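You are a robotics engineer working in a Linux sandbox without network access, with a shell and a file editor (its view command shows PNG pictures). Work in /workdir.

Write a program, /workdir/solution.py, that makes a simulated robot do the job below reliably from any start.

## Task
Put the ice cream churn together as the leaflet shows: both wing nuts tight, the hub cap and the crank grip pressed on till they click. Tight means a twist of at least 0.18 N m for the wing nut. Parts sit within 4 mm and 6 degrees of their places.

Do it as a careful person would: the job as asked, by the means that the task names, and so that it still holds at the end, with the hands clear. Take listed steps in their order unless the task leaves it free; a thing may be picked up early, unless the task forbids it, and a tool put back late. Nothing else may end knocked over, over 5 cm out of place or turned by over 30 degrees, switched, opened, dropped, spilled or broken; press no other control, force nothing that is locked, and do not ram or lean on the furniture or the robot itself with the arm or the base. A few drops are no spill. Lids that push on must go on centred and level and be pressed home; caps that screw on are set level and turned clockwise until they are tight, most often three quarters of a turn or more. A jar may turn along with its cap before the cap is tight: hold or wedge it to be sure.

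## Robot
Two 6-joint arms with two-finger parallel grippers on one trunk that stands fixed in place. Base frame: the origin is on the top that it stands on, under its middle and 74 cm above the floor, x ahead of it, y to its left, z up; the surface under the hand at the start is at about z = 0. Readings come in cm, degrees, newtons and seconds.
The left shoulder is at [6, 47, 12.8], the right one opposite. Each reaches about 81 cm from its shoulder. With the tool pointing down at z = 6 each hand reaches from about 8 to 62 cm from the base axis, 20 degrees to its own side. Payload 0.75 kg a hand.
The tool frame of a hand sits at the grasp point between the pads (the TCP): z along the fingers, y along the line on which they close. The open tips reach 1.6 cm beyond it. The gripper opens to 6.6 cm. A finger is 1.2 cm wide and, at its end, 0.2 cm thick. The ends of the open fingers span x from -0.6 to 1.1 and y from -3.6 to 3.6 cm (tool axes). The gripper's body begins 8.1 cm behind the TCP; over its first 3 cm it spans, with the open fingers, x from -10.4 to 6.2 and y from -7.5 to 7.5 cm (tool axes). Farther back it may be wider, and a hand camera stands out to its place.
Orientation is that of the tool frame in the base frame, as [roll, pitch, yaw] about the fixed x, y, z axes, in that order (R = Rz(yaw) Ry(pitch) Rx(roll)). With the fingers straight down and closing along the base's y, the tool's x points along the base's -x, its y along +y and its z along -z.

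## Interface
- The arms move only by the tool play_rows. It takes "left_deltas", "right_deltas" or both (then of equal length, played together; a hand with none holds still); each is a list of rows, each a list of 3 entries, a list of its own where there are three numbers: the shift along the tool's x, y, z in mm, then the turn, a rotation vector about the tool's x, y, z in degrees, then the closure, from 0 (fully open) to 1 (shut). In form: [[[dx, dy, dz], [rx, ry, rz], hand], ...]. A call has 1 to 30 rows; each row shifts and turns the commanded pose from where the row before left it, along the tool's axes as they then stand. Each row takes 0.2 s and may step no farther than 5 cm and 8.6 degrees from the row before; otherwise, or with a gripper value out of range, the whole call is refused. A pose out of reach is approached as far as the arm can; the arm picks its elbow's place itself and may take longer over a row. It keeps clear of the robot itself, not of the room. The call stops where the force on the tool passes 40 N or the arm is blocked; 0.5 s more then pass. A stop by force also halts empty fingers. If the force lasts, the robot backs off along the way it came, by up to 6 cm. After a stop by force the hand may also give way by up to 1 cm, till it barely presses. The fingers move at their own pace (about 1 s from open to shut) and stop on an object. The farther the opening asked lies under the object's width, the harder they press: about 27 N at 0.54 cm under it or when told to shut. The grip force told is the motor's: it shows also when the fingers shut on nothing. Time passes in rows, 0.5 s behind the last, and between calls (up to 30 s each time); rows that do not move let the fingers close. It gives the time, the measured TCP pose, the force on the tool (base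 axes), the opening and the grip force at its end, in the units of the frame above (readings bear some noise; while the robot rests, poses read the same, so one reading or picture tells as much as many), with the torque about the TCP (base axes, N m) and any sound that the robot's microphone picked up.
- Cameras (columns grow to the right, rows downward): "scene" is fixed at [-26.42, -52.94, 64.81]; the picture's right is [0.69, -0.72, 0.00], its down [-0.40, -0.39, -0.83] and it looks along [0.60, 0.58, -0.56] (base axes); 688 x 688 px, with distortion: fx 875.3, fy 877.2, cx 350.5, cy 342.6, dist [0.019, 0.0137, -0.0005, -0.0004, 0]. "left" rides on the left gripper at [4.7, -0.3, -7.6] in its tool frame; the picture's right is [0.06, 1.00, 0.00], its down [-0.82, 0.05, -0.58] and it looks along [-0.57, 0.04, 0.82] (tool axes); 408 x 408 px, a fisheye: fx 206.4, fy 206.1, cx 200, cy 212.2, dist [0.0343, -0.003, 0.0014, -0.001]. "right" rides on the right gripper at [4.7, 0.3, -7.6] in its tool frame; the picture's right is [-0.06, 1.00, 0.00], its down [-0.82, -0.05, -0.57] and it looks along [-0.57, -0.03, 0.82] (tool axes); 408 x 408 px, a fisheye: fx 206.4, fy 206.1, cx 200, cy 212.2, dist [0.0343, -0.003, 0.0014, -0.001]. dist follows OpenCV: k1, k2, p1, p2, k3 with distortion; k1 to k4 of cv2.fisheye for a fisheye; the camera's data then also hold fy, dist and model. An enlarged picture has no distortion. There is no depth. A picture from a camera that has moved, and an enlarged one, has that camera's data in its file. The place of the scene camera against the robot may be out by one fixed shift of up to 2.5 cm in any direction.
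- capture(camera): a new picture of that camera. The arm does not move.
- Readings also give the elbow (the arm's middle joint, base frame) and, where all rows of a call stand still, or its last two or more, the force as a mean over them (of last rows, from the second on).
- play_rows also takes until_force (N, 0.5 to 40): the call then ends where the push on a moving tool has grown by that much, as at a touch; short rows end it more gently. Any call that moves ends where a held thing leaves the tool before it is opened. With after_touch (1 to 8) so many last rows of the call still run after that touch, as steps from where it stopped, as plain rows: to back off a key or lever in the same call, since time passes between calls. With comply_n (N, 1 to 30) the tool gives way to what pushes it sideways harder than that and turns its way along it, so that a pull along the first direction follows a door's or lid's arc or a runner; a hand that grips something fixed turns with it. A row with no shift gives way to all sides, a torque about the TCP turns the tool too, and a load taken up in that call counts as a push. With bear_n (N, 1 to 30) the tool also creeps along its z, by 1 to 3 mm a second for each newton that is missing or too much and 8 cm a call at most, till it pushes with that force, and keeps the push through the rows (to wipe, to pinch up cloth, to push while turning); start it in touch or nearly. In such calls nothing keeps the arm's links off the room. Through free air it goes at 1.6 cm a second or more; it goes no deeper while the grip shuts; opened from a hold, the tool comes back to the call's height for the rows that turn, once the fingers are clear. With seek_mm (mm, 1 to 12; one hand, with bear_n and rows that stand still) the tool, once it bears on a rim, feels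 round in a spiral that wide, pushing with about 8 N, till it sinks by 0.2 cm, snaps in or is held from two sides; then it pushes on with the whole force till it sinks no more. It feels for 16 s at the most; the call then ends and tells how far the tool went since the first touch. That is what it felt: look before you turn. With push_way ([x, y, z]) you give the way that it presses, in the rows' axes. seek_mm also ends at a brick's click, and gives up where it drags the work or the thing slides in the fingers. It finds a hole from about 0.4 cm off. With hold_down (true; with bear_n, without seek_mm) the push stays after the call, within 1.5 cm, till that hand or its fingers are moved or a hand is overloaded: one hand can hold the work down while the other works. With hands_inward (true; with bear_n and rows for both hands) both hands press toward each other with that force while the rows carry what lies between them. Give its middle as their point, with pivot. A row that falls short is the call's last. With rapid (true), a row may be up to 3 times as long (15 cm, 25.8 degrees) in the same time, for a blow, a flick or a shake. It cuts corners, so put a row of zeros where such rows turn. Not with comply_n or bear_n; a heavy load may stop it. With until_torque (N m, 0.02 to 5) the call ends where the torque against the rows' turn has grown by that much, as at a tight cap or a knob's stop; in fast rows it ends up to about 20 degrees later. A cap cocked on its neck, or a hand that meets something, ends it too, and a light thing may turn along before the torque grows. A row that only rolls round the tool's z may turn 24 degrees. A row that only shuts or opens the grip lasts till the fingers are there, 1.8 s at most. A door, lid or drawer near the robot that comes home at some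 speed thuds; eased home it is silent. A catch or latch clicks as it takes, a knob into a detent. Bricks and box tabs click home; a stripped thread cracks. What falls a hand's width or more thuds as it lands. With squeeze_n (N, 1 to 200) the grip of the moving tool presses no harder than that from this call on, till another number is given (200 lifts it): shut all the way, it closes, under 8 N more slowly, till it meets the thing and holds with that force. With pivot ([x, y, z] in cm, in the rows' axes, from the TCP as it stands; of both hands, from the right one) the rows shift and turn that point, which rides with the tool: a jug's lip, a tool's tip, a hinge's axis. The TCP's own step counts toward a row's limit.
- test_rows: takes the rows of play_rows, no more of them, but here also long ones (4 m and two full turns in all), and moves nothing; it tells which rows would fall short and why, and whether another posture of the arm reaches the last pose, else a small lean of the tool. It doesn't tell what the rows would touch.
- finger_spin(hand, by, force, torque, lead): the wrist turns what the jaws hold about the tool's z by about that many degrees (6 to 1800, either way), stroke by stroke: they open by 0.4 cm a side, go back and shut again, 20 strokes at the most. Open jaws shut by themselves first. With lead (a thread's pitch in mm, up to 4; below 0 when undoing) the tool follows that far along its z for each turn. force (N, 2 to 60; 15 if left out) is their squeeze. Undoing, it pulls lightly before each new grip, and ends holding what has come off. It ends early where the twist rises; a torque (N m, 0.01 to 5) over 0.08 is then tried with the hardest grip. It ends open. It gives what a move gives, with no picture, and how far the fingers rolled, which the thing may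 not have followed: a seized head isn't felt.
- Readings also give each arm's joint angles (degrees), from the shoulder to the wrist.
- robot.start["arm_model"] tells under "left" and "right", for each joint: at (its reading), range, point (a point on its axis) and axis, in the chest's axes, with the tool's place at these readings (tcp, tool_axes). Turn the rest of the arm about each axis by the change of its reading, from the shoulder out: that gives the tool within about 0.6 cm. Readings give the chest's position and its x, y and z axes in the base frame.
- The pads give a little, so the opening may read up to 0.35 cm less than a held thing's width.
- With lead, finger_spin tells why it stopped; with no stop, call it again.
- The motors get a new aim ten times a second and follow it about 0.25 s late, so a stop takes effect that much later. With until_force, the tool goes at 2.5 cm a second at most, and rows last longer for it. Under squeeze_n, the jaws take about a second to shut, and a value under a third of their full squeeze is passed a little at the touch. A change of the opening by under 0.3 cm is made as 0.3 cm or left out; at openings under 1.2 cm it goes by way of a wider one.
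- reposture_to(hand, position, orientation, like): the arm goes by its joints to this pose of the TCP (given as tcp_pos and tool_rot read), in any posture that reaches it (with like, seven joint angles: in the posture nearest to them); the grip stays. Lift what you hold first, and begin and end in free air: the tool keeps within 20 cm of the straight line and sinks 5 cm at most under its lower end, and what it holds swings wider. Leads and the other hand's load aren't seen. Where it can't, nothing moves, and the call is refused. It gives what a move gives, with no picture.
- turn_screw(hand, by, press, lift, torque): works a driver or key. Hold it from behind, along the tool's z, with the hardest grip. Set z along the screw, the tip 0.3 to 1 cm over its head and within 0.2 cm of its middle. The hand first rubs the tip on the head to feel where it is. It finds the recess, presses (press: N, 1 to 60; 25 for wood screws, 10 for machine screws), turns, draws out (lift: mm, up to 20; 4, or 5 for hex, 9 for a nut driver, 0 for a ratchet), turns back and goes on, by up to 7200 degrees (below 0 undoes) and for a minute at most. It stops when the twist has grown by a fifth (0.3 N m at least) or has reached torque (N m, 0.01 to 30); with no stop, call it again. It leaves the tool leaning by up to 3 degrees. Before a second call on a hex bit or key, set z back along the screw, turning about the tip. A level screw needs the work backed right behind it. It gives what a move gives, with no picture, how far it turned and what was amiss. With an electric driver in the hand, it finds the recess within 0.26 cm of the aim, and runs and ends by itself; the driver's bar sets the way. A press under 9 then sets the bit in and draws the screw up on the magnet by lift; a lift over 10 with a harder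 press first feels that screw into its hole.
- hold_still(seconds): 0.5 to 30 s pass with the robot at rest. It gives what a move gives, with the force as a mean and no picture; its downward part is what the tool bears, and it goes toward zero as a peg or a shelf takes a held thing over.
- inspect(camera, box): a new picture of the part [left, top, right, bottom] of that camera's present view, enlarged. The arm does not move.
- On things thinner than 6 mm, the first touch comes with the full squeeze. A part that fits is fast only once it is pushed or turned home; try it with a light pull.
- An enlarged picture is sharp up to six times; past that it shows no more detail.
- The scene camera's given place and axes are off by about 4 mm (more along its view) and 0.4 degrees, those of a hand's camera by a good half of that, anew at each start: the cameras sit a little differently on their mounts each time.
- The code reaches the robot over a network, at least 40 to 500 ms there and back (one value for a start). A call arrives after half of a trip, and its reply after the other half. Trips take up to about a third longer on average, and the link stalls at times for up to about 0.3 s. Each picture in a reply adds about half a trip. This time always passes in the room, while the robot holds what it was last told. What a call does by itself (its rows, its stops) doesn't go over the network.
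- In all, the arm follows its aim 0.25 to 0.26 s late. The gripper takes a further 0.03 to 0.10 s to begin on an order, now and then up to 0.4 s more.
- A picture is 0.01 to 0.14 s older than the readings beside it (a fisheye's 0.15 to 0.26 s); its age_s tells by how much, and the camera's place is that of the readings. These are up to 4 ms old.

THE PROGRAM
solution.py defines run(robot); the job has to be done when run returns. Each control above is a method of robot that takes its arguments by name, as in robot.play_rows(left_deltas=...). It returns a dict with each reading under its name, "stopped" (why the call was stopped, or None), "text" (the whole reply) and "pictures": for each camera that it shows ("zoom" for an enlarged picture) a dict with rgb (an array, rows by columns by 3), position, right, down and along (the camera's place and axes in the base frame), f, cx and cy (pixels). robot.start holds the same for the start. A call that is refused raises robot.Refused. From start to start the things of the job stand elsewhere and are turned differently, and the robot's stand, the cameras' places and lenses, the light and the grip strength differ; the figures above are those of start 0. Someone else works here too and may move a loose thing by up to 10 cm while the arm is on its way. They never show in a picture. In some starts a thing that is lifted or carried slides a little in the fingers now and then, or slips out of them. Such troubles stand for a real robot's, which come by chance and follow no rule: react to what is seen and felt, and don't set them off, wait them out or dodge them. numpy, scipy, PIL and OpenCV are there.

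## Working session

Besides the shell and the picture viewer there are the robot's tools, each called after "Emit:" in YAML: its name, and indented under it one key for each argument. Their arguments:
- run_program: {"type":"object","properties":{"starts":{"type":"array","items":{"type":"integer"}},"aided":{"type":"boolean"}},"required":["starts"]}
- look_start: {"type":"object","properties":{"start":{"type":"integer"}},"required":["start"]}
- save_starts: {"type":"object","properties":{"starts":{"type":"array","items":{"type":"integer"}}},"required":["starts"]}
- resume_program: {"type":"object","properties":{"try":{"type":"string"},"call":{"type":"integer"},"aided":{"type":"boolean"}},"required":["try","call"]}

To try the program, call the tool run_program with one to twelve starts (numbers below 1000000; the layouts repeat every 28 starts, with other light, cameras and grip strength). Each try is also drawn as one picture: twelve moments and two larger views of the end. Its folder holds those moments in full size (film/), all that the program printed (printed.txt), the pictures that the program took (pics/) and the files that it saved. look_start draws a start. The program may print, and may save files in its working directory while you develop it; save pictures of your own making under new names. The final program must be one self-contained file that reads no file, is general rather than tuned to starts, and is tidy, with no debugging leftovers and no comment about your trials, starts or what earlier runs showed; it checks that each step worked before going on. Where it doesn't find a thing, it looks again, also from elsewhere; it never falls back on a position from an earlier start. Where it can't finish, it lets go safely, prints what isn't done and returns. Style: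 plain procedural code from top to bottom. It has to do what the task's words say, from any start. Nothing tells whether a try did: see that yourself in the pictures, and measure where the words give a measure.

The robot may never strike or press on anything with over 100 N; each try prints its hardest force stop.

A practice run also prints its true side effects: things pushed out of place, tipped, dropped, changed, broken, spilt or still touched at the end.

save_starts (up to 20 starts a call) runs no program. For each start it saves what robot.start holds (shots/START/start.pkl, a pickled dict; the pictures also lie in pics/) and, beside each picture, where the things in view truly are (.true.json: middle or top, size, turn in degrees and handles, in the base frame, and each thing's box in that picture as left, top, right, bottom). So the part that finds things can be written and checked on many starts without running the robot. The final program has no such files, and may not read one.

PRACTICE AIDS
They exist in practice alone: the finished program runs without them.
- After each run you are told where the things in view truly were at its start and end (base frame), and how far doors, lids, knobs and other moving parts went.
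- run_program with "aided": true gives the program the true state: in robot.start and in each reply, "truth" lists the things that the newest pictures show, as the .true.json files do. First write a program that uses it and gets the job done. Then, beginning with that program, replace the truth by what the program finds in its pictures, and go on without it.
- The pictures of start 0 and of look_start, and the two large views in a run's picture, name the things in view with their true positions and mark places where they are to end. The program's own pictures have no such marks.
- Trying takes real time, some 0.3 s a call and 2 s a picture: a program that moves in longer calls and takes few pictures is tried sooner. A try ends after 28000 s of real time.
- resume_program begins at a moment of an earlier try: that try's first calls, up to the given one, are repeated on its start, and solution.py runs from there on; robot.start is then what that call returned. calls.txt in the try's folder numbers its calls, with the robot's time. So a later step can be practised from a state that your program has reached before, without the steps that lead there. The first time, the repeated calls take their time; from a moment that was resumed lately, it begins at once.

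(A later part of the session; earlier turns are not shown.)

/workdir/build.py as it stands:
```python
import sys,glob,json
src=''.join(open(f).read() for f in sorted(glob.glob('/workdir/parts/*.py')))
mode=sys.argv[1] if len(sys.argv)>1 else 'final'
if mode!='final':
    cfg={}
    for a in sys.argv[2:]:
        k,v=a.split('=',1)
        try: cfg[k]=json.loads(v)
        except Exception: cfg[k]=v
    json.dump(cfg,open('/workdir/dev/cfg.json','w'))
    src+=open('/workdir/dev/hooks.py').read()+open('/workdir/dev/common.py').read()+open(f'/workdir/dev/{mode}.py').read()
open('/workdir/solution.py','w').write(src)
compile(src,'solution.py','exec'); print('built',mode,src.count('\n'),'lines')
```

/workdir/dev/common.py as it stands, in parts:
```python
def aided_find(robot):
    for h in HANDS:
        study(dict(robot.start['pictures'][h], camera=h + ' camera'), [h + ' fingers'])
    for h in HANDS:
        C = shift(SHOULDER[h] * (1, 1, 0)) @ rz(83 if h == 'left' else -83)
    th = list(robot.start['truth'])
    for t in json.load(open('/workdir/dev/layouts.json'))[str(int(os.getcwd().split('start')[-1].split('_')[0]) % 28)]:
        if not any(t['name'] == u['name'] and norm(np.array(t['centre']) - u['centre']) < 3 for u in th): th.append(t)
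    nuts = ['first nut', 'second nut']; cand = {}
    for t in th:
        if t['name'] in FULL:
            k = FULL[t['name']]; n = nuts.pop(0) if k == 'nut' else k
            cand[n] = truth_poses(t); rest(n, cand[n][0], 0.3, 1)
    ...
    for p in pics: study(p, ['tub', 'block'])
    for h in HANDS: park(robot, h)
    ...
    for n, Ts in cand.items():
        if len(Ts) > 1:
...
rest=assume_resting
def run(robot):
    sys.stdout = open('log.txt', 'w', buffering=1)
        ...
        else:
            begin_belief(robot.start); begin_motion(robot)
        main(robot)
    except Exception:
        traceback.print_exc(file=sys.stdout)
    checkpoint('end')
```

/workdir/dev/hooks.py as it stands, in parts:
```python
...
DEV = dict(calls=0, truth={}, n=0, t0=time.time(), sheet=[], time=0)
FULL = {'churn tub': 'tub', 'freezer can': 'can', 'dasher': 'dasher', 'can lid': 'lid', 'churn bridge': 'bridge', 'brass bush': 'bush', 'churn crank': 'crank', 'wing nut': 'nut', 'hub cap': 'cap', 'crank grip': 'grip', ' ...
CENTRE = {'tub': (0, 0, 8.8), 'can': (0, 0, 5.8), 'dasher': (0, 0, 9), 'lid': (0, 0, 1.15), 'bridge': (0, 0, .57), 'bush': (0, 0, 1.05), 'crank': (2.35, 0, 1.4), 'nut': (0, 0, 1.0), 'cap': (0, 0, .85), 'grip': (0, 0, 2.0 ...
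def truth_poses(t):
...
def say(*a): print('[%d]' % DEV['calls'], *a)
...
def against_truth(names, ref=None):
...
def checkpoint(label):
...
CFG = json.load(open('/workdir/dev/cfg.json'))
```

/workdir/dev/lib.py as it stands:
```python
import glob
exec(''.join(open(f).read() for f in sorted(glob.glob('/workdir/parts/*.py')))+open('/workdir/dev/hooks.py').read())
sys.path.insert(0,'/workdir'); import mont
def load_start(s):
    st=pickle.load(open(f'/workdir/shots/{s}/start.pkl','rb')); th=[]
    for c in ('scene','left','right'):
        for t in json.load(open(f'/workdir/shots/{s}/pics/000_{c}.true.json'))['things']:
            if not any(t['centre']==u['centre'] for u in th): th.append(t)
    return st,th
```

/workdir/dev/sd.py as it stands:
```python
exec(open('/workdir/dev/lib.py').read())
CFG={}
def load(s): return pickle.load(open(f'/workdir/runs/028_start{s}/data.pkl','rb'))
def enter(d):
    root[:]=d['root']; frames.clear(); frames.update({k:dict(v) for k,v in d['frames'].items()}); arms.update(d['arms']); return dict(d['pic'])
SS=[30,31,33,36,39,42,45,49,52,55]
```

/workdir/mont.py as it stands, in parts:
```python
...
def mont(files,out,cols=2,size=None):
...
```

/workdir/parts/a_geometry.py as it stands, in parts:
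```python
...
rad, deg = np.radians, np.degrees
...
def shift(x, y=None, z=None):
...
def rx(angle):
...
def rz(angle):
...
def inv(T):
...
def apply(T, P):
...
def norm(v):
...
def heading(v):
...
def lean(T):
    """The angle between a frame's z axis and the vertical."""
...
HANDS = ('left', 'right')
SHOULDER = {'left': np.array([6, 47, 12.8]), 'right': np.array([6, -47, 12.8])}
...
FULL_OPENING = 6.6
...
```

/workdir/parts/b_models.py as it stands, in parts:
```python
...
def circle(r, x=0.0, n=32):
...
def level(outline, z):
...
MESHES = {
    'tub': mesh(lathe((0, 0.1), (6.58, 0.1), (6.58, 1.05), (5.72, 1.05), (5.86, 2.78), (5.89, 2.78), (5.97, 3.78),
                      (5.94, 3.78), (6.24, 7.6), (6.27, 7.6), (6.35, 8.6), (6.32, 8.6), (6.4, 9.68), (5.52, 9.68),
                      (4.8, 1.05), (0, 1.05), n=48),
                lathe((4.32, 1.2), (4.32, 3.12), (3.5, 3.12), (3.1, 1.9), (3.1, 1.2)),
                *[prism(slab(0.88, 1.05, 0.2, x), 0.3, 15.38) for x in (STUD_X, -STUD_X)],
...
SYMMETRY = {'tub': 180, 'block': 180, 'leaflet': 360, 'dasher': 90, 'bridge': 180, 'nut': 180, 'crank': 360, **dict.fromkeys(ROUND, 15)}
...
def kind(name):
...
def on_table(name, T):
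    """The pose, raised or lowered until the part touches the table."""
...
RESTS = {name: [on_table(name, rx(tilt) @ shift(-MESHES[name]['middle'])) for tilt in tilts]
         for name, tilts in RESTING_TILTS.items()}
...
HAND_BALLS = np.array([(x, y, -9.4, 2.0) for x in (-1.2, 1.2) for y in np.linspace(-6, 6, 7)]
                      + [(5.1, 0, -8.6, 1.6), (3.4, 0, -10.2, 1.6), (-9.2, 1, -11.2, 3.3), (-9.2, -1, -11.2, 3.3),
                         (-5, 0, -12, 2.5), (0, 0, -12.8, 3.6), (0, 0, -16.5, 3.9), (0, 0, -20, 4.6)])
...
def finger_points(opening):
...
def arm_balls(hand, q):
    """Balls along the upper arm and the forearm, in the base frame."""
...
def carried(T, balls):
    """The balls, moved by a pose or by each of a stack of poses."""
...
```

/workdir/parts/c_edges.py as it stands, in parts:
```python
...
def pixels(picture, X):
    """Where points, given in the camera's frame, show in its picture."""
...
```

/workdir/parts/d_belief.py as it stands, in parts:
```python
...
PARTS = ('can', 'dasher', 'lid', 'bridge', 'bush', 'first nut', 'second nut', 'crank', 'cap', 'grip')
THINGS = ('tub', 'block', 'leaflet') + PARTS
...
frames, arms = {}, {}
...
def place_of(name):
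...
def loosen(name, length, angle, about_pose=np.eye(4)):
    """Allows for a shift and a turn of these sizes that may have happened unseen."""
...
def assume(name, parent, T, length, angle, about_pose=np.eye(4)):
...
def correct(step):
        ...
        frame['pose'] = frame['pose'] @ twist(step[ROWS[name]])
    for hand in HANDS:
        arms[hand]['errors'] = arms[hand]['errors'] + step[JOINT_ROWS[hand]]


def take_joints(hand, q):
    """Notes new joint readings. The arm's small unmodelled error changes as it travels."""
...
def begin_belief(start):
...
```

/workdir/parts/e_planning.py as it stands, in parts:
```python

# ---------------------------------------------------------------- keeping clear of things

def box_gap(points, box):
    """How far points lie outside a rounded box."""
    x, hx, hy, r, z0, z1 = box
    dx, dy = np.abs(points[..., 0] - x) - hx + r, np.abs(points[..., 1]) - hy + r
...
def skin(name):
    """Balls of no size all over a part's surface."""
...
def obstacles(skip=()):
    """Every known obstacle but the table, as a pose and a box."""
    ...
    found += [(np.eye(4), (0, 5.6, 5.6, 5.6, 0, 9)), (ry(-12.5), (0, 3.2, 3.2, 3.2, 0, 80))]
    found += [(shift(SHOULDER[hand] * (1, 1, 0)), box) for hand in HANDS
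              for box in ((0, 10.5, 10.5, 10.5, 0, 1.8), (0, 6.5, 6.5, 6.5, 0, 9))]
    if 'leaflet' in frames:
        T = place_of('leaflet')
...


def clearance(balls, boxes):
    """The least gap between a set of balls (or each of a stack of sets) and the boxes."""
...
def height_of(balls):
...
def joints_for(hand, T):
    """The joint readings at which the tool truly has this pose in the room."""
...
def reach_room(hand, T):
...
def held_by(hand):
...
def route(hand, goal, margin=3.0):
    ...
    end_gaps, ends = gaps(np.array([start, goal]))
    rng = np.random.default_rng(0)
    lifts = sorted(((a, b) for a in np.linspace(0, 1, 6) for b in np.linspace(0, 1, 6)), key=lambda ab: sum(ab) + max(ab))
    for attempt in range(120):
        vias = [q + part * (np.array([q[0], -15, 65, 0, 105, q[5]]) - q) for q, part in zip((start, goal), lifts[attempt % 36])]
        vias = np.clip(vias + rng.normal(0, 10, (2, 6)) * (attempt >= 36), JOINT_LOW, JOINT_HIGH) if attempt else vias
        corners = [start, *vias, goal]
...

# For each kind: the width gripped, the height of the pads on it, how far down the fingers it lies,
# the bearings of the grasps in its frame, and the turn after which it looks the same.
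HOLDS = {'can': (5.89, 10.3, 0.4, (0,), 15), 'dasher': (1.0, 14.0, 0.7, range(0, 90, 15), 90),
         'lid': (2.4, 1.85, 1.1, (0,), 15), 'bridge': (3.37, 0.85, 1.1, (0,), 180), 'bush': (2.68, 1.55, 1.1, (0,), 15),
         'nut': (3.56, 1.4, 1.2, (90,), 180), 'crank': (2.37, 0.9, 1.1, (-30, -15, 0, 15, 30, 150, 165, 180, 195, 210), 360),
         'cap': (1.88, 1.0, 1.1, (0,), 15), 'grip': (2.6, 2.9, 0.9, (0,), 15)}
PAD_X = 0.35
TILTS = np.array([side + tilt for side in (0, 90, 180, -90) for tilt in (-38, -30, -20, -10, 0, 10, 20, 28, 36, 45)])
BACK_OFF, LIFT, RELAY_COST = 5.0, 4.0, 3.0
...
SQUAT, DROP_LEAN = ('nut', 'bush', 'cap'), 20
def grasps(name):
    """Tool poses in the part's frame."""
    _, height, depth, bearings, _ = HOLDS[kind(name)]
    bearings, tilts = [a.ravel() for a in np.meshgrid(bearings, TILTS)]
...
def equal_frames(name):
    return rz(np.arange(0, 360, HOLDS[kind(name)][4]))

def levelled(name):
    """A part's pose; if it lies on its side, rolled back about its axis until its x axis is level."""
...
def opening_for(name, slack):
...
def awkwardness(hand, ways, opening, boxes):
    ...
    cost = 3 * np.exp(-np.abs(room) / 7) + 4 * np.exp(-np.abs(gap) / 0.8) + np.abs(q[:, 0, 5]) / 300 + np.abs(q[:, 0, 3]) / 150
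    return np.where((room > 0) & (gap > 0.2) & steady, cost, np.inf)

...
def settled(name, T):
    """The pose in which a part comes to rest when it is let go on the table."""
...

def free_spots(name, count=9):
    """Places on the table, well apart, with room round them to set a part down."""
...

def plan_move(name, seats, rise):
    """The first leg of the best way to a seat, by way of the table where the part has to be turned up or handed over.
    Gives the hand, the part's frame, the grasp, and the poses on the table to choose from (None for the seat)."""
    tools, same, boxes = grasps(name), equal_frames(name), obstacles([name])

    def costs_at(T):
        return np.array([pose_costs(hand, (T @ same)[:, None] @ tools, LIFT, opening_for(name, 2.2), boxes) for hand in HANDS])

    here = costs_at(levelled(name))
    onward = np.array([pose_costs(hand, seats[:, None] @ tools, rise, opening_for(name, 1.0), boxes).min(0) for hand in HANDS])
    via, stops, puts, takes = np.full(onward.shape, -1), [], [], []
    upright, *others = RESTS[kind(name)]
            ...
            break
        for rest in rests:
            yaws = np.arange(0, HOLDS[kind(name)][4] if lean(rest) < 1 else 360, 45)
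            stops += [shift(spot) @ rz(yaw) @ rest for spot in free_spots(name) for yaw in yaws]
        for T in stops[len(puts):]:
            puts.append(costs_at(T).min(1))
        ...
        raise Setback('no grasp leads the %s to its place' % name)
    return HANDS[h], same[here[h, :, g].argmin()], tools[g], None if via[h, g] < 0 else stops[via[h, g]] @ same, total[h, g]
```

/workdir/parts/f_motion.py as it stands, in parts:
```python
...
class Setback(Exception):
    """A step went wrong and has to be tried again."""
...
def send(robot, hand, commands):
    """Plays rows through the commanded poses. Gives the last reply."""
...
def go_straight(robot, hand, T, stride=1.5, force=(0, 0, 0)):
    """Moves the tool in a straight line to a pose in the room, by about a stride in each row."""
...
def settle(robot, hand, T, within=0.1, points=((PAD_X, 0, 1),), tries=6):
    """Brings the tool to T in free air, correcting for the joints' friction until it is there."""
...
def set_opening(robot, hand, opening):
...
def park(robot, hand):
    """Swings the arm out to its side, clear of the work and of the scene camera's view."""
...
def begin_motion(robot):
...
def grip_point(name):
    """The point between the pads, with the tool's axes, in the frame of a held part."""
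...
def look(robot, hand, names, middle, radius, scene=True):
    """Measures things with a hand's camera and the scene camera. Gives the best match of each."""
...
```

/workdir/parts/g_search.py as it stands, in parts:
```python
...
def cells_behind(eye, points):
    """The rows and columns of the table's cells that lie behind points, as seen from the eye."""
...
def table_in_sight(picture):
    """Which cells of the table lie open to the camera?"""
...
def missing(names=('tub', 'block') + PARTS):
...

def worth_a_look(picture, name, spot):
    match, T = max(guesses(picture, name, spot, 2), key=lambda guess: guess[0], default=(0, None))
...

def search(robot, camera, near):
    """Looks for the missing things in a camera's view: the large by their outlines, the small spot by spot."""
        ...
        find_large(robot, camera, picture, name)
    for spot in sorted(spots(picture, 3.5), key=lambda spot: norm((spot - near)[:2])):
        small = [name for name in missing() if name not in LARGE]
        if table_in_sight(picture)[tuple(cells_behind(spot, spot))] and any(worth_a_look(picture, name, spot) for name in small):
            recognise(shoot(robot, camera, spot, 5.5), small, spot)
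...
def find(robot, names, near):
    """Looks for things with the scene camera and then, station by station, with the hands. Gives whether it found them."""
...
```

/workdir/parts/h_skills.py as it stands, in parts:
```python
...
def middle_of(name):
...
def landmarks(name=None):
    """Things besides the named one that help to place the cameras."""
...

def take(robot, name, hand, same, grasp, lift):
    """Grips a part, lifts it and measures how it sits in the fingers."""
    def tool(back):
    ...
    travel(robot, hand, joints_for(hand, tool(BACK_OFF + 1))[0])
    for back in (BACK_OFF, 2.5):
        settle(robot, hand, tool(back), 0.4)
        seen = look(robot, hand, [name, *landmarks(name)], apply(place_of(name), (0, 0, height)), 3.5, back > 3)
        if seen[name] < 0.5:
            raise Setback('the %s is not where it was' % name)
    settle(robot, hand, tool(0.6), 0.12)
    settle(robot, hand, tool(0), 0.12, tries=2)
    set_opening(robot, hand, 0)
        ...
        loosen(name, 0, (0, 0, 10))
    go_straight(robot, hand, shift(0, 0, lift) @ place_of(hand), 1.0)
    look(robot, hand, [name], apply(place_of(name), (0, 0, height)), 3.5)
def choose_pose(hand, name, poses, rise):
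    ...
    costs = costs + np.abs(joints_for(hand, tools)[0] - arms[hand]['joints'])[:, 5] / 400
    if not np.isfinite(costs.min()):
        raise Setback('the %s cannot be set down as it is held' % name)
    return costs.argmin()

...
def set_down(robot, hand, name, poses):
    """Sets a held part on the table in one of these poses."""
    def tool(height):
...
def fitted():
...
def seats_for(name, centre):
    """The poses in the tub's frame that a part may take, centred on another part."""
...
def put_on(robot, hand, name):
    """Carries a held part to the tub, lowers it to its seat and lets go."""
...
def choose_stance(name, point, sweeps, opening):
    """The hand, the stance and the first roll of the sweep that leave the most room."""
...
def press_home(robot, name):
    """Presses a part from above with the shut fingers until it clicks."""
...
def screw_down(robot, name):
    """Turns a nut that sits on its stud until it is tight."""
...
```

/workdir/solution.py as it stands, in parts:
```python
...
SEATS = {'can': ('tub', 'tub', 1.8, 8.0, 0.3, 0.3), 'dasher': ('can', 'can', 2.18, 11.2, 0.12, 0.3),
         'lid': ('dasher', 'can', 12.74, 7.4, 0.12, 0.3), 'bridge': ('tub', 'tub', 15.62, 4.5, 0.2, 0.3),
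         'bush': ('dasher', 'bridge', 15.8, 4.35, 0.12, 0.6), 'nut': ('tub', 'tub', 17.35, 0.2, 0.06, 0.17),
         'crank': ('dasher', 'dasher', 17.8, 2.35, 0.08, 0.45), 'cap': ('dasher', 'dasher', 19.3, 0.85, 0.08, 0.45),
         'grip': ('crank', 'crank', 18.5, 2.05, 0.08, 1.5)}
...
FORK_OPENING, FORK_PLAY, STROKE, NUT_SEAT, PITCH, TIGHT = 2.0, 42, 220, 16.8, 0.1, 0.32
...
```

```bash
cd /workdir; python - <<'EOF'
import json
p='/workdir/parts/g_search.py'; s=open(p).read()
a=s.index('def worth_a_look'); b=s.index('def search(')
s=s[:a]+s[b:]
s=s.replace("key=lambda spot: norm((spot - near)[:2])):","key=lambda spot: norm((spot - near)[:2]))[:18]:")
s=s.replace("if table_in_sight(picture)[tuple(cells_behind(spot, spot))] and any(worth_a_look(picture, name, spot) for name in small):","if small and table_in_sight(picture)[tuple(cells_behind(spot, spot))]:")
open(p,'w').write(s)
L=json.load(open('dev/layouts.json'))
for k,(x,y) in {2:(63,25),5:(63,-9),7:(62,25),11:(62.7,25),12:(62,1),13:(63,-4),18:(61.6,3),20:(63,-6),27:(56.7,-1.3)}.items():
    if not any('churn leaflet' in t['name'] for t in L[str(k)]): L[str(k)].append(dict(name='ice cream churn leaflet',centre=[x,y,13.3],yaw=-90,tilt=0))
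if not any('dasher block'==t['name'] for t in L['11']): L['11'].append(dict(name='dasher block',centre=[41.8,49.5,1.2],yaw=-90,tilt=0))
json.dump(L,open('dev/layouts.json','w'))
EOF
cat > dev/t5.py <<'EOF'
exec(open('/workdir/dev/lib.py').read()); exec(open('/workdir/dev/common.py').read())
L=json.load(open('/workdir/dev/layouts.json'))
def setup(s,seed=0):
    st,_=load_start(s); begin_belief(st); rng=np.random.default_rng(seed+s)
    nuts=['first nut','second nut']
    for t in L[str(s)]:
        if t['name'] in FULL:
            k=FULL[t['name']]; n=nuts.pop(0) if k=='nut' else k
            Ts=truth_poses(t); T=Ts[0]
            if t['tilt']>20: T=Ts[[0,2][rng.integers(2)] if k=='nut' else [1,3][rng.integers(2)]]
            rest(n,T,0.1,1)
if __name__=='__main__':
  for s in eval(sys.argv[1]):
    setup(s); out=[]; t0=time.time()
    for n in PARTS:
        local=seats_for(n,SEATS[kind(n)][1]); legs=[]
        try:
            for _ in range(5):
                hand,same,g,stop,c=plan_move(n,place_of('tub')@local,SEATS[kind(n)][3]+2); legs.append('%s%d'%(hand[0],round(deg(np.arctan2(-g[2,0],-g[2,2])))))
                if not legs[1:]: c0=c
                if stop is None: break
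                assume(n,None,settled(n,stop[0]),0.1,1)
            out.append('%s %s %.0f'%(kind(n)[:3],'>'.join(legs),c0))
        except Setback as e: out.append('%s FAIL %s'%(n.upper(),middle_of(n).round()))
        assume(n,'tub',local[0],0.1,1)
        try:
            if kind(n)=='nut': choose_stance(n,apply(place_of(n),(0,0,.9)),np.array([[-140], [-110], [-80]]) + np.linspace(0, STROKE + 10, 9),4.6)
            if n in('cap','grip'): choose_stance(n,apply(place_of(n),(0,0,2)),np.array([[-90],[90]]),0)
        except Setback as e: out.append('NOSTANCE')
    print(s,'%.0fs'%(time.time()-t0),'|'.join(out),flush=True)
EOF
export OMP_NUM_THREADS=1; (python dev/t5.py "range(0,28,2)" > /tmp/a.txt 2>&1 & python dev/t5.py "range(1,28,2)" > /tmp/b.txt 2>&1; wait); cat /tmp/a.txt /tmp/b.txt
```

```text
0 6s can l10 1|das l10 1|lid l10 2|bri r10 1|bus r20>l0 8|nut r52 4|nut r52 4|cra l10 2|cap r20 2|gri r52 4|NOSTANCE
2 8s can l10 1|das l10 1|lid l0 3|bri l28 2|bus l0 4|nut l-54 4|nut l-80>r52 9|cra l10 3|cap l10 2|gri l-54 4|NOSTANCE
4 13s can l10 1|das l20 1|lid l10 2|bri r28 2|bus l0 4|nut r110>r52 10|nut r135>r52 14|cra l10 3|cap r28 3|gri r52 3|NOSTANCE
6 7s can l10 1|das l20 1|lid l10 2|bri r36 3|bus l0 4|nut l-45 4|nut r-38 7|cra r20 3|cap r20 3|gri l-70>l52 9|NOSTANCE
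8 12s can l20 2|das r28 1|lid r20 2|bri r10 1|bus l28>r0 8|nut r100>l-54 10|nut r-45 7|cra r10 3|cap r28 4|gri l-80>l52 9|NOSTANCE
10 10s can l36 2|das l45 2|lid r10 2|bri r10 1|bus l0>r0 7|nut l-90>r-45 9|nut r52 4|cra r10 2|cap r10 2|gri r-54 5|NOSTANCE
12 11s can l10 1|das l20 1|lid l10 2|bri r0 2|bus l0 4|nut r-54 5|SECOND NUT FAIL [ 17. -40.   1.]|cra r10 3|cap r10 2|gri r100>r52 9|NOSTANCE
14 12s can l20 1|das l28 1|lid r10 2|bri r20 3|bus r0 4|nut r-54 5|nut r-62>r10 9|cra r0 3|cap r10 2|gri r118>r-45 12|NOSTANCE
16 9s can l10 1|das l20 1|lid l10 2|bri r45 5|bus l0 4|nut r52 4|nut l-62>l10 9|cra r28 4|cap r28 3|gri r52 4|NOSTANCE
18 8s can l10 1|das l20 1|lid l0 2|bri r20 2|bus l0 4|nut r-70>r-54 10|nut r52 4|cra r10 3|cap r10 2|gri r-54 6|NOSTANCE
20 6s can l20 1|das l28 1|lid l20 2|bri r10 2|bus l20>r0 8|nut r52 4|nut r-45 4|cra r0 3|cap r10 2|gri r52 4|NOSTANCE
22 9s can l10 1|das l20 1|lid l10 2|bri r36 3|bus l0 6|nut r52 4|nut l70>l10 8|cra l20 3|cap r36 3|gri r52 3|NOSTANCE
24 18s can l10 1|das l10 1|lid l10 2|BRIDGE FAIL [ 39. -31.   1.]|bus r10>l0 7|nut r110>l-45 10|nut r-90>r-45 10|cra r0>l10 6|cap r36 5|gri r52 4|NOSTANCE
26 6s can l10 1|das l20 1|lid l10 2|bri r10 2|bus r20>r0 9|nut l-38 5|nut r52 5|cra r10 3|cap r10 2|gri r-30 6|NOSTANCE
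1 4s can l10 1|das l10 1|lid l0 2|bri l45 4|bus l0 5|nut l-45 4|nut r52 4|cra r36 4|cap l0 2|gri r52 4|NOSTANCE
3 11s can l10 1|das l20 1|lid l20 3|bri l28 2|BUSH FAIL [13. 22.  1.]|nut r52 4|SECOND NUT FAIL [ 11. -34.   1.]|cra r20 4|cap r20 3|gri r52 3|NOSTANCE
5 7s can l10>r10 4|das r20 1|lid r36 3|bri r10 1|bus r20>r0 8|nut r52 4|nut r-45 4|cra r10 2|cap r0 2|gri l-54 4|NOSTANCE
7 13s can l10 1|das l10 1|lid l0 2|bri l20 1|bus l0 3|nut l100>r-45 10|nut l70>l10 7|cra l0 3|cap r36 4|gri l-54 6|NOSTANCE
9 12s can l0 1|das l20 1|lid l10 2|bri r10 1|bus l-10>l0 8|nut l-54 5|nut r90>r52 9|cra r10 3|cap r10 2|gri r100>r52 9|NOSTANCE
11 8s can l0 1|das l10 1|lid l0 2|bri l10 1|bus l0 4|nut l-54 5|nut l-54 5|cra r20>l10 6|cap l28 3|gri l52 4|NOSTANCE
13 11s can l20 1|das l28 1|lid l20 3|bri r28 3|BUSH FAIL [28. 27.  1.]|nut r52 5|nut r126>r52 12|cra r20 3|cap l20 2|gri r52 3|NOSTANCE
15 15s can l10 1|das l20 1|lid l10 2|bri r20 2|bus l0 4|nut l-110>l-45 14|nut r-90>r52 10|cra l10 3|cap r20 3|gri r110>r52 12|NOSTANCE
17 10s can l10 1|das l20 1|lid l10 2|bri r10 1|bus l10>r0 9|nut l-110>l-45 11|nut r-38 6|cra r28 4|cap r10 2|gri r-45 4|NOSTANCE
19 9s can l10 1|das l10 1|lid l0 2|bri r45 4|bus l0 5|nut l-90>l-45 11|nut r52>l10 9|cra l20 4|cap l10 3|gri l-54 4|NOSTANCE
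21 20s can l10 1|das l20 1|lid l20 2|bri r28 2|bus l90>l52>l0 18|nut r52 4|nut r52 4|cra r28 3|cap r28 3|gri r-90>r52 9|NOSTANCE
23 5s can l10 1|das l20 1|lid l10 2|bri r20 3|bus l0 4|nut r52 4|nut l-54 4|cra r10 3|cap r10 2|gri r52 3|NOSTANCE
25 8s can l10 1|das l10 1|lid l0 2|bri r36 2|bus l0 3|nut l-62>l10 9|nut r-45 4|cra r36 4|cap l10 2|gri l52 3|NOSTANCE
27 10s can l10 1|das l28 1|lid l20 3|bri r20 2|BUSH FAIL [32. 27.  1.]|nut r-54 5|nut r110>r-45 11|cra r20 3|cap r20 3|gri r52 3|NOSTANCE
```

```bash
cd /workdir; python - <<'EOF'
p='/workdir/parts/e_planning.py'; s=open(p).read()
s=s.replace("'bush': (2.68, 1.55, 1.1, (0,), 15)","'bush': (2.68, 1.7, 1.2, (0,), 15)")
a=s.index('def free_spots'); b=s.index('def plan_move')
s=s[:a]+'''def table_poses(name, rests, count=10):
    """Poses in which to set a part down, at places well apart with room round them."""
    boxes, places = obstacles([name]), np.array([(x, y, 0.0) for x in np.arange(8, 50, 2) for y in np.arange(-28, 50, 2)])
    merit = np.minimum(clearance(level(places + (0, 0, 1), 0)[:, None], boxes), 11) - np.abs(places[:, 1]) / 12
    poses = []
    for _ in range(count):
        place = places[merit.argmax()]
        merit[norm(places - place) < 8] = -np.inf
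        poses += [shift(place) @ rz(yaw) @ rest for rest in rests
                  for yaw in np.arange(0, SYMMETRY[kind(name)] if lean(rest) < 1 else 360, 45)]
    return [T for T in poses if clearance(carried(T, skin(name)), boxes) > 2.5]


'''+s[b:]
s=s.replace('''        for rest in rests:
            yaws = np.arange(0, HOLDS[kind(name)][4] if lean(rest) < 1 else 360, 45)
            stops += [shift(spot) @ rz(yaw) @ rest for spot in free_spots(name) for yaw in yaws]
''','''        stops += table_poses(name, rests)
''')
s=s.replace("return rz(np.arange(0, 360, HOLDS[kind(name)][4]))","return rz(np.arange(0, 360, SYMMETRY[kind(name)]))")
a=s.index('# For each kind: the width gripped'); b=s.index('PAD_X =')
s=s[:a]+'''# For each kind: the width gripped, the height of the pads on it, how far down the fingers it lies,
# and the bearings of the grasps in its frame.
HOLDS = {'can': (5.89, 10.3, 0.4, (0,)), 'dasher': (1.0, 14.0, 0.7, range(0, 90, 15)), 'lid': (2.4, 1.85, 1.1, (0,)),
         'bridge': (3.37, 0.85, 1.1, (0,)), 'bush': (2.68, 1.7, 1.2, (0,)), 'nut': (3.56, 1.4, 1.2, (90,)),
         'crank': (2.37, 0.9, 1.1, (-30, -15, 0, 15, 30, 150, 165, 180, 195, 210)),
         'cap': (1.88, 1.0, 1.1, (0,)), 'grip': (2.6, 2.9, 0.9, (0,))}
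'''+s[b:]
s=s.replace("_, height, depth, bearings, _ = HOLDS[kind(name)]","_, height, depth, bearings = HOLDS[kind(name)]")
open(p,'w').write(s)
p='/workdir/dev/t5.py'; s=open(p).read()
s=s.replace("apply(place_of(n),(0,0,2))","apply(place_of(n),(0,0,MESHES[n]['points'][:,2].max()))")
open(p,'w').write(s)
EOF
cat > dev/t12.py <<'EOF'
src=open('/workdir/dev/t5.py').read().split("if __name__")[0]; exec(src)
for s,n in ((12,'second nut'),(3,'second nut'),(3,'bush'),(13,'bush')):
    setup(s); hand='right' if 'nut' in n else 'left'
    print(s,n,middle_of(n),heading(place_of(n)[:3,2]))
    tools=((levelled(n)@equal_frames(n))[:,None]@grasps(n)).reshape(-1,4,4)
    tools=tools[(np.abs(tools[...,2,1])<0.13)&(lean(tools)>122)]
    if 'nut' in n:
      for T in tools:
        ways=np.stack([T,T@shift(0,0,-2.5),T@shift(0,0,-5),shift(0,0,4)@T]); q=joints_for(hand,ways)[0]; b=obstacles([n])
        print('tilt %.0f room %.0f'%(deg(np.arcsin(-T[2,0])),reach_room(hand,ways).min()),q[0].round(),'fing %.1f hand %.1f arm %.1f'%(clearance(carried(ways,finger_points(5.76)),b).min(),clearance(carried(ways,HAND_BALLS),b).min(),clearance(arm_balls(hand,q)[:,3:],b).min()))
EOF
export OMP_NUM_THREADS=1; python dev/t12.py; (python dev/t5.py "range(0,28,2)" > /tmp/a.txt 2>&1 & python dev/t5.py "range(1,28,2)" > /tmp/b.txt 2>&1; wait); cat /tmp/a.txt /tmp/b.txt | grep -E "FAIL|NOST|Error"; cat /tmp/a.txt /tmp/b.txt | grep -o "bus [^|]*" | tr '\n' ';'
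```

```text
12 second nut [ 16.89 -39.87   0.8 ] -70.0
tilt 52 room 5 [ -28.   16.  144.   35.   68. -165.] fing -0.8 hand -0.2 arm 10.5
tilt -54 room 24 [ 78.  24. 134. -27.  73. -12.] fing -0.6 hand -2.8 arm 10.8
tilt -45 room 21 [ 75.  16. 137. -26.  68. -16.] fing -0.6 hand -1.5 arm 11.4
tilt -38 room 18 [ 71.   9. 140. -25.  65. -21.] fing -0.6 hand 0.1 arm 11.7
tilt -30 room 15 [ 67.   2. 143. -23.  61. -27.] fing -0.6 hand 1.5 arm 11.8
tilt -20 room 13 [ 59.  -7. 145. -19.  55. -39.] fing -0.7 hand 0.9 arm 11.5
tilt -10 room 10 [ 47. -14. 148. -11.  51. -55.] fing -0.8 hand 0.6 arm 10.9
tilt 0 room 8 [ 33. -18. 150.   0.  48. -77.] fing -0.8 hand 0.4 arm 10.4
tilt 10 room 8 [  16.  -18.  150.   13.   49. -102.] fing -0.8 hand 0.1 arm 10.4
tilt 20 room 8 [   1.  -14.  150.   24.   53. -125.] fing -0.7 hand -0.5 arm 10.9
tilt 28 room 9 [  -9.   -8.  149.   29.   57. -139.] fing -0.7 hand -0.8 arm 11.3
tilt 36 room 10 [ -17.   -1.  148.   32.   61. -150.] fing -0.9 hand -0.6 arm 10.9
tilt 45 room 10 [ -24.    9.  146.   34.   65. -160.] fing -0.8 hand -0.7 arm 10.6
tilt -54 room 16 [-29.  20. 142.  35.  68.  12.] fing -0.9 hand 0.2 arm 10.5
tilt -45 room 13 [-25.  11. 145.  34.  64.  19.] fing -0.7 hand -0.5 arm 10.5
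tilt -38 room 11 [-20.   3. 147.  32.  61.  26.] fing -0.9 hand -0.8 arm 10.7
tilt -30 room 9 [-13.  -4. 149.  30.  57.  36.] fing -0.8 hand -0.7 arm 11.1
tilt -20 room 8 [ -2. -13. 150.  24.  53.  52.] fing -0.7 hand -0.6 arm 11.0
tilt -10 room 8 [ 13. -18. 150.  13.  49.  75.] fing -0.8 hand -0.0 arm 10.5
tilt 0 room 8 [ 30. -18. 150.  -0.  49. 100.] fing -0.8 hand 0.4 arm 10.4
tilt 10 room 10 [ 45. -15. 148. -12.  51. 123.] fing -0.8 hand 0.6 arm 10.9
tilt 20 room 12 [ 57.  -8. 146. -19.  56. 140.] fing -0.7 hand 0.8 arm 11.4
tilt 28 room 14 [ 64.  -2. 144. -23.  60. 149.] fing -0.6 hand 1.2 arm 11.7
tilt 36 room 13 [ 69.   6. 141. -25.  64. 157.] fing -0.6 hand 1.8 arm 11.8
tilt 45 room 7 [ 74.  14. 138. -27.  69. 163.] fing -0.6 hand 2.7 arm 11.5
tilt 52 room 4 [ 76.  20. 136. -27.  73. 166.] fing -0.6 hand 2.3 arm 11.1
3 second nut [ 10.53 -34.22   0.8 ] 147.00000000000003
tilt 52 room 4 [114.  22. 133. -27.  74. 166.] fing 0.1 hand 3.3 arm 11.0
tilt -54 room 15 [ 11.  19. 143.  37.  67.  13.] fing -0.9 hand -3.3 arm 10.2
tilt -45 room 12 [ 16.  10. 146.  37.  63.  20.] fing -0.7 hand -1.8 arm 10.3
tilt -38 room 11 [ 21.   3. 147.  35.  60.  27.] fing -0.4 hand -0.8 arm 10.6
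tilt -30 room 9 [ 28.  -5. 149.  32.  56.  38.] fing -0.4 hand -0.7 arm 11.1
tilt -20 room 8 [ 40. -12. 150.  25.  51.  56.] fing -0.4 hand -0.5 arm 11.0
tilt -10 room 8 [ 55. -17. 150.  14.  48.  79.] fing -0.3 hand 0.1 arm 10.6
tilt 0 room 9 [ 71. -16. 149.  -0.  48. 104.] fing -0.3 hand 0.6 arm 10.6
tilt 10 room 11 [ 85. -12. 147. -11.  51. 125.] fing -0.2 hand 1.0 arm 11.1
tilt 20 room 14 [ 96.  -6. 144. -19.  56. 141.] fing -0.1 hand 1.6 arm 11.5
tilt 28 room 16 [102.   1. 142. -22.  60. 150.] fing -0.0 hand 2.1 arm 11.8
tilt 36 room 13 [107.   7. 139. -25.  65. 157.] fing 0.0 hand 2.9 arm 11.8
tilt 45 room 7 [111.  15. 136. -26.  70. 163.] fing 0.1 hand 3.8 arm 11.4
tilt -54 room 26 [115.  25. 132. -27.  74. -13.] fing 0.0 hand 2.7 arm 10.7
tilt -45 room 23 [112.  17. 135. -26.  69. -17.] fing 0.0 hand 3.7 arm 11.3
tilt -38 room 20 [109.  11. 138. -25.  65. -21.] fing 0.0 hand 3.4 arm 11.7
tilt -30 room 18 [105.   4. 140. -23.  61. -27.] fing -0.0 hand 2.6 arm 11.9
tilt -20 room 14 [ 97.  -4. 144. -18.  55. -37.] fing -0.1 hand 1.7 arm 11.6
tilt -10 room 12 [ 87. -11. 146. -11.  51. -52.] fing -0.2 hand 1.1 arm 11.2
tilt 0 room 10 [ 74. -16. 148.   0.  48. -73.] fing -0.3 hand 0.7 arm 10.7
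tilt 10 room 8 [ 58. -17. 150.  14.  48. -98.] fing -0.3 hand 0.2 arm 10.6
tilt 20 room 8 [  43.  -13.  150.   25.   51. -121.] fing -0.4 hand -0.4 arm 10.9
tilt 28 room 9 [  32.   -8.  149.   31.   55. -136.] fing -0.4 hand -0.7 arm 11.3
tilt 36 room 10 [  24.   -1.  148.   35.   60. -148.] fing -0.4 hand -0.6 arm 10.8
tilt 45 room 12 [  17.    8.  146.   37.   64. -158.] fing -0.6 hand -0.7 arm 10.4
tilt 52 room 5 [  13.   15.  144.   38.   67. -165.] fing -0.8 hand -0.4 arm 10.2
3 bush [13.2  22.2   1.05] 0.0
13 bush [28.2  26.8   1.05] 0.0
12 12s can l10 1|das l20 1|lid l10 2|bri r0 2|bus l10 3|nut r-54 5|SECOND NUT FAIL [ 17. -40.   1.]|cra r10 3|cap r10 2|gri r100>r52 9
3 9s can l10 1|das l20 1|lid l20 3|bri l28 2|bus l10 3|nut r52 4|SECOND NUT FAIL [ 11. -34.   1.]|cra r20 4|cap r20 3|gri r52 3
bus r20 3;bus l0 3;bus l10 3;bus l0 3;bus l28 4;bus r36 5;bus l10 3;bus r0 4;bus l10 3;bus l0 3;bus l20 4;bus l10 3;bus l20 3;bus r20 4;bus l10 3;bus l10 3;bus r20 4;bus l0 3;bus l-10 5;bus l0 3;bus l20 4;bus l10 3;bus l10 3;bus l0 4;bus l90>r-45 14;bus l10 3;bus l0 3;bus l20 5;
```

```bash
cd /workdir; cat > dev/t13.py <<'EOF'
exec(open('/workdir/dev/sd.py').read())
ims=[]
for s,hand in ((33,'right'),(31,'right'),(36,'left'),(45,'left')):
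    d=load(s)[0]; pic=enter(d); C=inv(place_of('scene'))
    for z in (1.8,):
        g=np.arange(-16,16,0.07); G=np.stack(np.broadcast_arrays(g[::-1,None]+6,g[::-1]+SHOULDER[hand][1],z),-1)
        im=cv2.remap(pic['rgb'],pixels(pic,apply(C,G)).astype(np.float32),None,cv2.INTER_CUBIC); im=np.clip(255*(im/255.)**0.5,0,255).astype(np.uint8)
        c=len(g)//2
        for r in (6.5,10.5): cv2.circle(im,(c,c),int(r/.07),(0,255,0),1)
        ims.append(im)
mont.mont(ims,'/workdir/pics/a.png',2)
EOF
python dev/t13.py
```

```text
(no output)
```

View /workdir/pics/a.png

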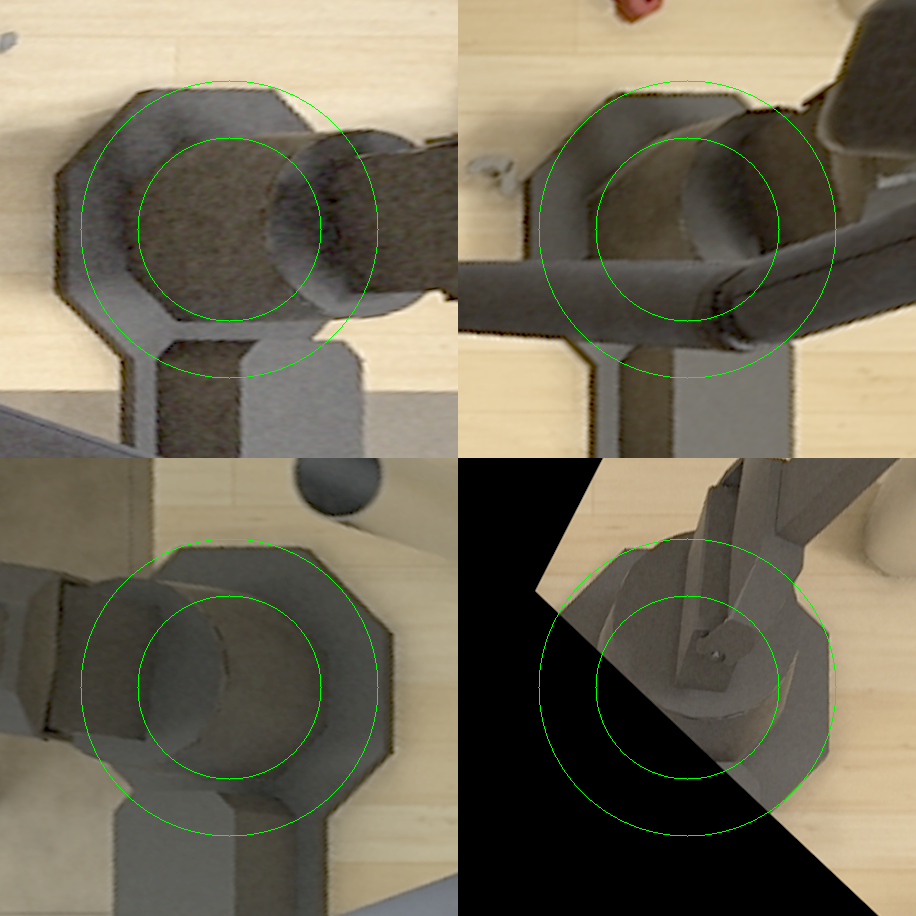

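```bash
cd /workdir; python - <<'EOF'
p='/workdir/parts/e_planning.py'; s=open(p).read()
s=s.replace('''    found += [(shift(SHOULDER[hand] * (1, 1, 0)), box) for hand in HANDS
              for box in ((0, 10.5, 10.5, 10.5, 0, 1.8), (0, 6.5, 6.5, 6.5, 0, 9))]
''','''    for hand in HANDS:
        T = place_of(hand + ' stand') @ shift(SHOULDER[hand] * (1, 1, 0))
        found += [(T @ rz(yaw), (0, 10.2, 4.2, 0, -1, 0.9)) for yaw in (0, 45, 90, 135)]
        found += [(T, (0, 8.8, 8.8, 8.8, 0, 1.8)), (T, (0, 6.5, 6.5, 6.5, 0, 9))]
''')
s=s.replace("LIFT, opening_for(name, 2.2), boxes)","LIFT, opening_for(name, 1.3), boxes)")
s=s.replace("(gap > 0.2)","(gap > 0.1)")
open(p,'w').write(s)

p='/workdir/parts/h_skills.py'; s=open(p).read()
s=s.replace('''    for back in (BACK_OFF, 2.5):
        settle(robot, hand, tool(back), 0.4)
        seen = look(robot, hand, [name, *landmarks(name)], apply(place_of(name), (0, 0, height)), 3.5, back > 3)
        if seen[name] < 0.5:
            raise Setback('the %s is not where it was' % name)
''','''    for back in (BACK_OFF, 2.5):
        settle(robot, hand, tool(back), 0.4)
        seen = look(robot, hand, [name, *landmarks(name)], apply(place_of(name), (0, 0, height)), 3.5, back > 3)
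        if seen[name] < 0.5:
            raise Setback('the %s is not where it was' % name)
        set_opening(robot, hand, opening_for(name, 1.3))
''')
s=s.replace('''    if not np.isfinite(costs.min()):
        raise Setback('the %s cannot be set down as it is held' % name)
''','''    if not np.isfinite(costs.min()):
        raise Setback('the %s cannot be set down as it is held' % name)
''')
open(p,'w').write(s)
EOF
cat > parts/i_job.py <<'EOF'


# ---------------------------------------------------------------- the job

ATTEMPTS = 6


def draw_back(robot, hand):
    """Takes a hand that is down among things straight up, along its fingers first if it is empty."""
    if not held_by(hand) and place_of(hand)[2, 3] < 24:
        set_opening(robot, hand, min(max(arms[hand]['opening'] + 1.0, 3.0), FULL_OPENING))
        go_straight(robot, hand, place_of(hand) @ shift(0, 0, -2.5), 1.0)
    load = held_by(hand)
    T = place_of(hand)
    lowest = height_of(carried(place_of(load), skin(load))) if load else T[2, 3] - 2
    over_tub = 'tub' in frames and norm((T - place_of('tub'))[:2, 3]) < 13
    rise = np.arange(1, (22 if over_tub else 6) - lowest)
    rise = rise[np.cumprod(reach_room(hand, shift(0, 0, rise) @ T) > -2).astype(bool)] if len(rise) else rise
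    if len(rise):
        go_straight(robot, hand, shift(0, 0, rise[-1]) @ T, 1.0)


def empty_hands(robot):
    """After a setback: lifts the hands clear and sets down what they still hold."""
    for hand in HANDS:
        name = held_by(hand)
        if name:
            send(robot, hand, [arms[hand]['command']])
            if arms[hand]['opening'] < 0.4 * HOLDS[kind(name)][0]:
                del frames[name]
        draw_back(robot, hand)
        if held_by(hand):
            loosen(name, (0.3, 0.05, 0.3), (2, 8, 4), grip_point(name))
            look(robot, hand, [name], middle_of(name), 3.5)
            rests = RESTS[kind(name)] + [on_table(name, rx(DROP_LEAN) @ RESTS[kind(name)][0])] * (kind(name) in SQUAT)
            set_down(robot, hand, name, np.vstack([T @ equal_frames(name) for T in table_poses(name, rests)]))


def find_again(robot, name, near):
    """Forgets where a loose part was and looks for it, beginning near its last place."""
    frames.pop(name, None)
    if not find(robot, [name], near):
        raise Setback('the %s is nowhere to be seen' % name)


def bring(robot, name, jitter):
    """Brings a part to its seat, by way of the table if need be."""
    _, base, _, height, _, _ = SEATS[kind(name)]
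    for _ in range(5):
        hand, same, grasp, stops = plan_move(name, place_of('tub') @ seats_for(name, base), height + 2, jitter)
        say('plan', name, hand, 'tilt %.0f' % deg(np.arctan2(-grasp[2, 0], -grasp[2, 2])), None if stops is None else stops[0][:3, 3])
        take(robot, name, hand, same, grasp)
        if stops is None:
            return put_on(robot, hand, name)
        set_down(robot, hand, name, stops)
    raise Setback('the %s does not get any nearer to its place' % name)


def do_step(robot, name):
    """Fits one part and makes it fast. After a setback it clears up, looks again and tries anew."""
    near = middle_of(name) if name in frames else np.array([25, 0, 0])
    for attempt in range(ATTEMPTS):
        try:
            if attempt:
                empty_hands(robot)
            if name not in frames or (attempt and name not in fitted()):
                find_again(robot, name, near)
            if name not in fitted():
                bring(robot, name, attempt / 2)
                checkpoint(name + ' on')
            if kind(name) == 'nut':
                screw_down(robot, name)
            if name in ('cap', 'grip'):
                press_home(robot, name)
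            checkpoint(name + ' done'); against_truth([name], 'tub')
            return True
        except (Setback, robot.Refused) as trouble:
            print('Setback with the %s: %s.' % (name, trouble))
            near = middle_of(name) if name in frames else near
    return False


def run(robot):
    begin_belief(robot.start)
    begin_motion(robot)
    survey(robot)
    left = list(PARTS)
    while left and 'tub' in frames and do_step(robot, left[0]):
        left.pop(0)
    empty_hands(robot)
    for hand in HANDS:
        park(robot, hand)
    print('Not done: %s.' % ', '.join(left) if left else 'The churn is together.')
EOF
python - <<'EOF'
p='/workdir/parts/e_planning.py'; s=open(p).read()
s=s.replace("def plan_move(name, seats, rise):","def plan_move(name, seats, rise, jitter):")
s=s.replace("""    Gives the hand, the part's frame, the grasp, and the poses on the table to choose from (None for the seat).\"\"\"""",
"""    Gives the hand, the part's frame, the grasp, and the poses on the table to choose from (None for the seat).
    Jitter in the costs leads to another choice than the last.\"\"\"""")
s=s.replace("    here = costs_at(levelled(name))\n","    here = costs_at(levelled(name))\n    here += jitter * chance.random((2, 1, len(tools)))\n")
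s=s.replace("stops[via[h, g]] @ same, total[h, g]","stops[via[h, g]] @ same")
s=s.replace("    rng = np.random.default_rng(0)\n","").replace("rng.normal(","chance.normal(")
s=s.replace("# ---------------------------------------------------------------- keeping clear of things\n","# ---------------------------------------------------------------- keeping clear of things\n\nchance = np.random.default_rng(0)\n\n")
open(p,'w').write(s)
p='/workdir/parts/h_skills.py'; s=open(p).read()
s=s.replace("def take(robot, name, hand, same, grasp, lift):","def take(robot, name, hand, same, grasp):").replace("shift(0, 0, lift) @ place_of(hand), 1.0)","shift(0, 0, LIFT) @ place_of(hand), 1.0)")
open(p,'w').write(s)
p='/workdir/dev/t5.py'; s=open(p).read()
s=s.replace("hand,same,g,stop,c=plan_move(n,place_of('tub')@local,SEATS[kind(n)][3]+2);","c=0; hand,same,g,stop=plan_move(n,place_of('tub')@local,SEATS[kind(n)][3]+2,0);")
open(p,'w').write(s)
p='/workdir/dev/common.py'; s=open(p).read()
s=s.replace("def run(robot):","real_run=run\ndef run(robot):").replace("""        else:
            begin_belief(robot.start); begin_motion(robot)
        main(robot)""","""        main(robot)""").replace("    checkpoint('end')","    checkpoint('end'); sys.stdout=sys.__stdout__; print(''.join(l for l in open('log.txt') if not l.startswith('['))[-1500:])")
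open(p,'w').write(s)
EOF
cat > dev/xr.py <<'EOF'
_survey=survey
def survey(robot):
    _survey(robot); say('missing',missing()); against_truth(THINGS); checkpoint('survey')
def main(robot):
    if not CFG.get('resume'): return real_run(robot)
    for name in PARTS[PARTS.index(CFG['part']):]:
        if not do_step(robot,name): break
    for hand in HANDS: park(robot,hand)
EOF
export OMP_NUM_THREADS=1; python dev/t5.py "(3,12,24)"; python build.py xr
```

```text
3 5s can l10 0|das l20 0|lid l10 0|bri l28 0|bus l10 0|nut r52 0|nut r52 0|cra r20 0|cap r20 0|gri r52 0
12 12s can l10 0|das l20 0|lid l10 0|bri r0 0|bus l10 0|nut r-54 0|SECOND NUT FAIL [ 17. -40.   1.]|cra r10 0|cap r10 0|gri r100>r52 0
24 20s can l10 0|das l10 0|lid l10 0|bri r0>l10 0|bus l20 0|nut r110>l-45 0|nut r-90>r-45 0|cra r0>l10 0|cap r36 0|gri r52 0
built xr 1889 lines
```

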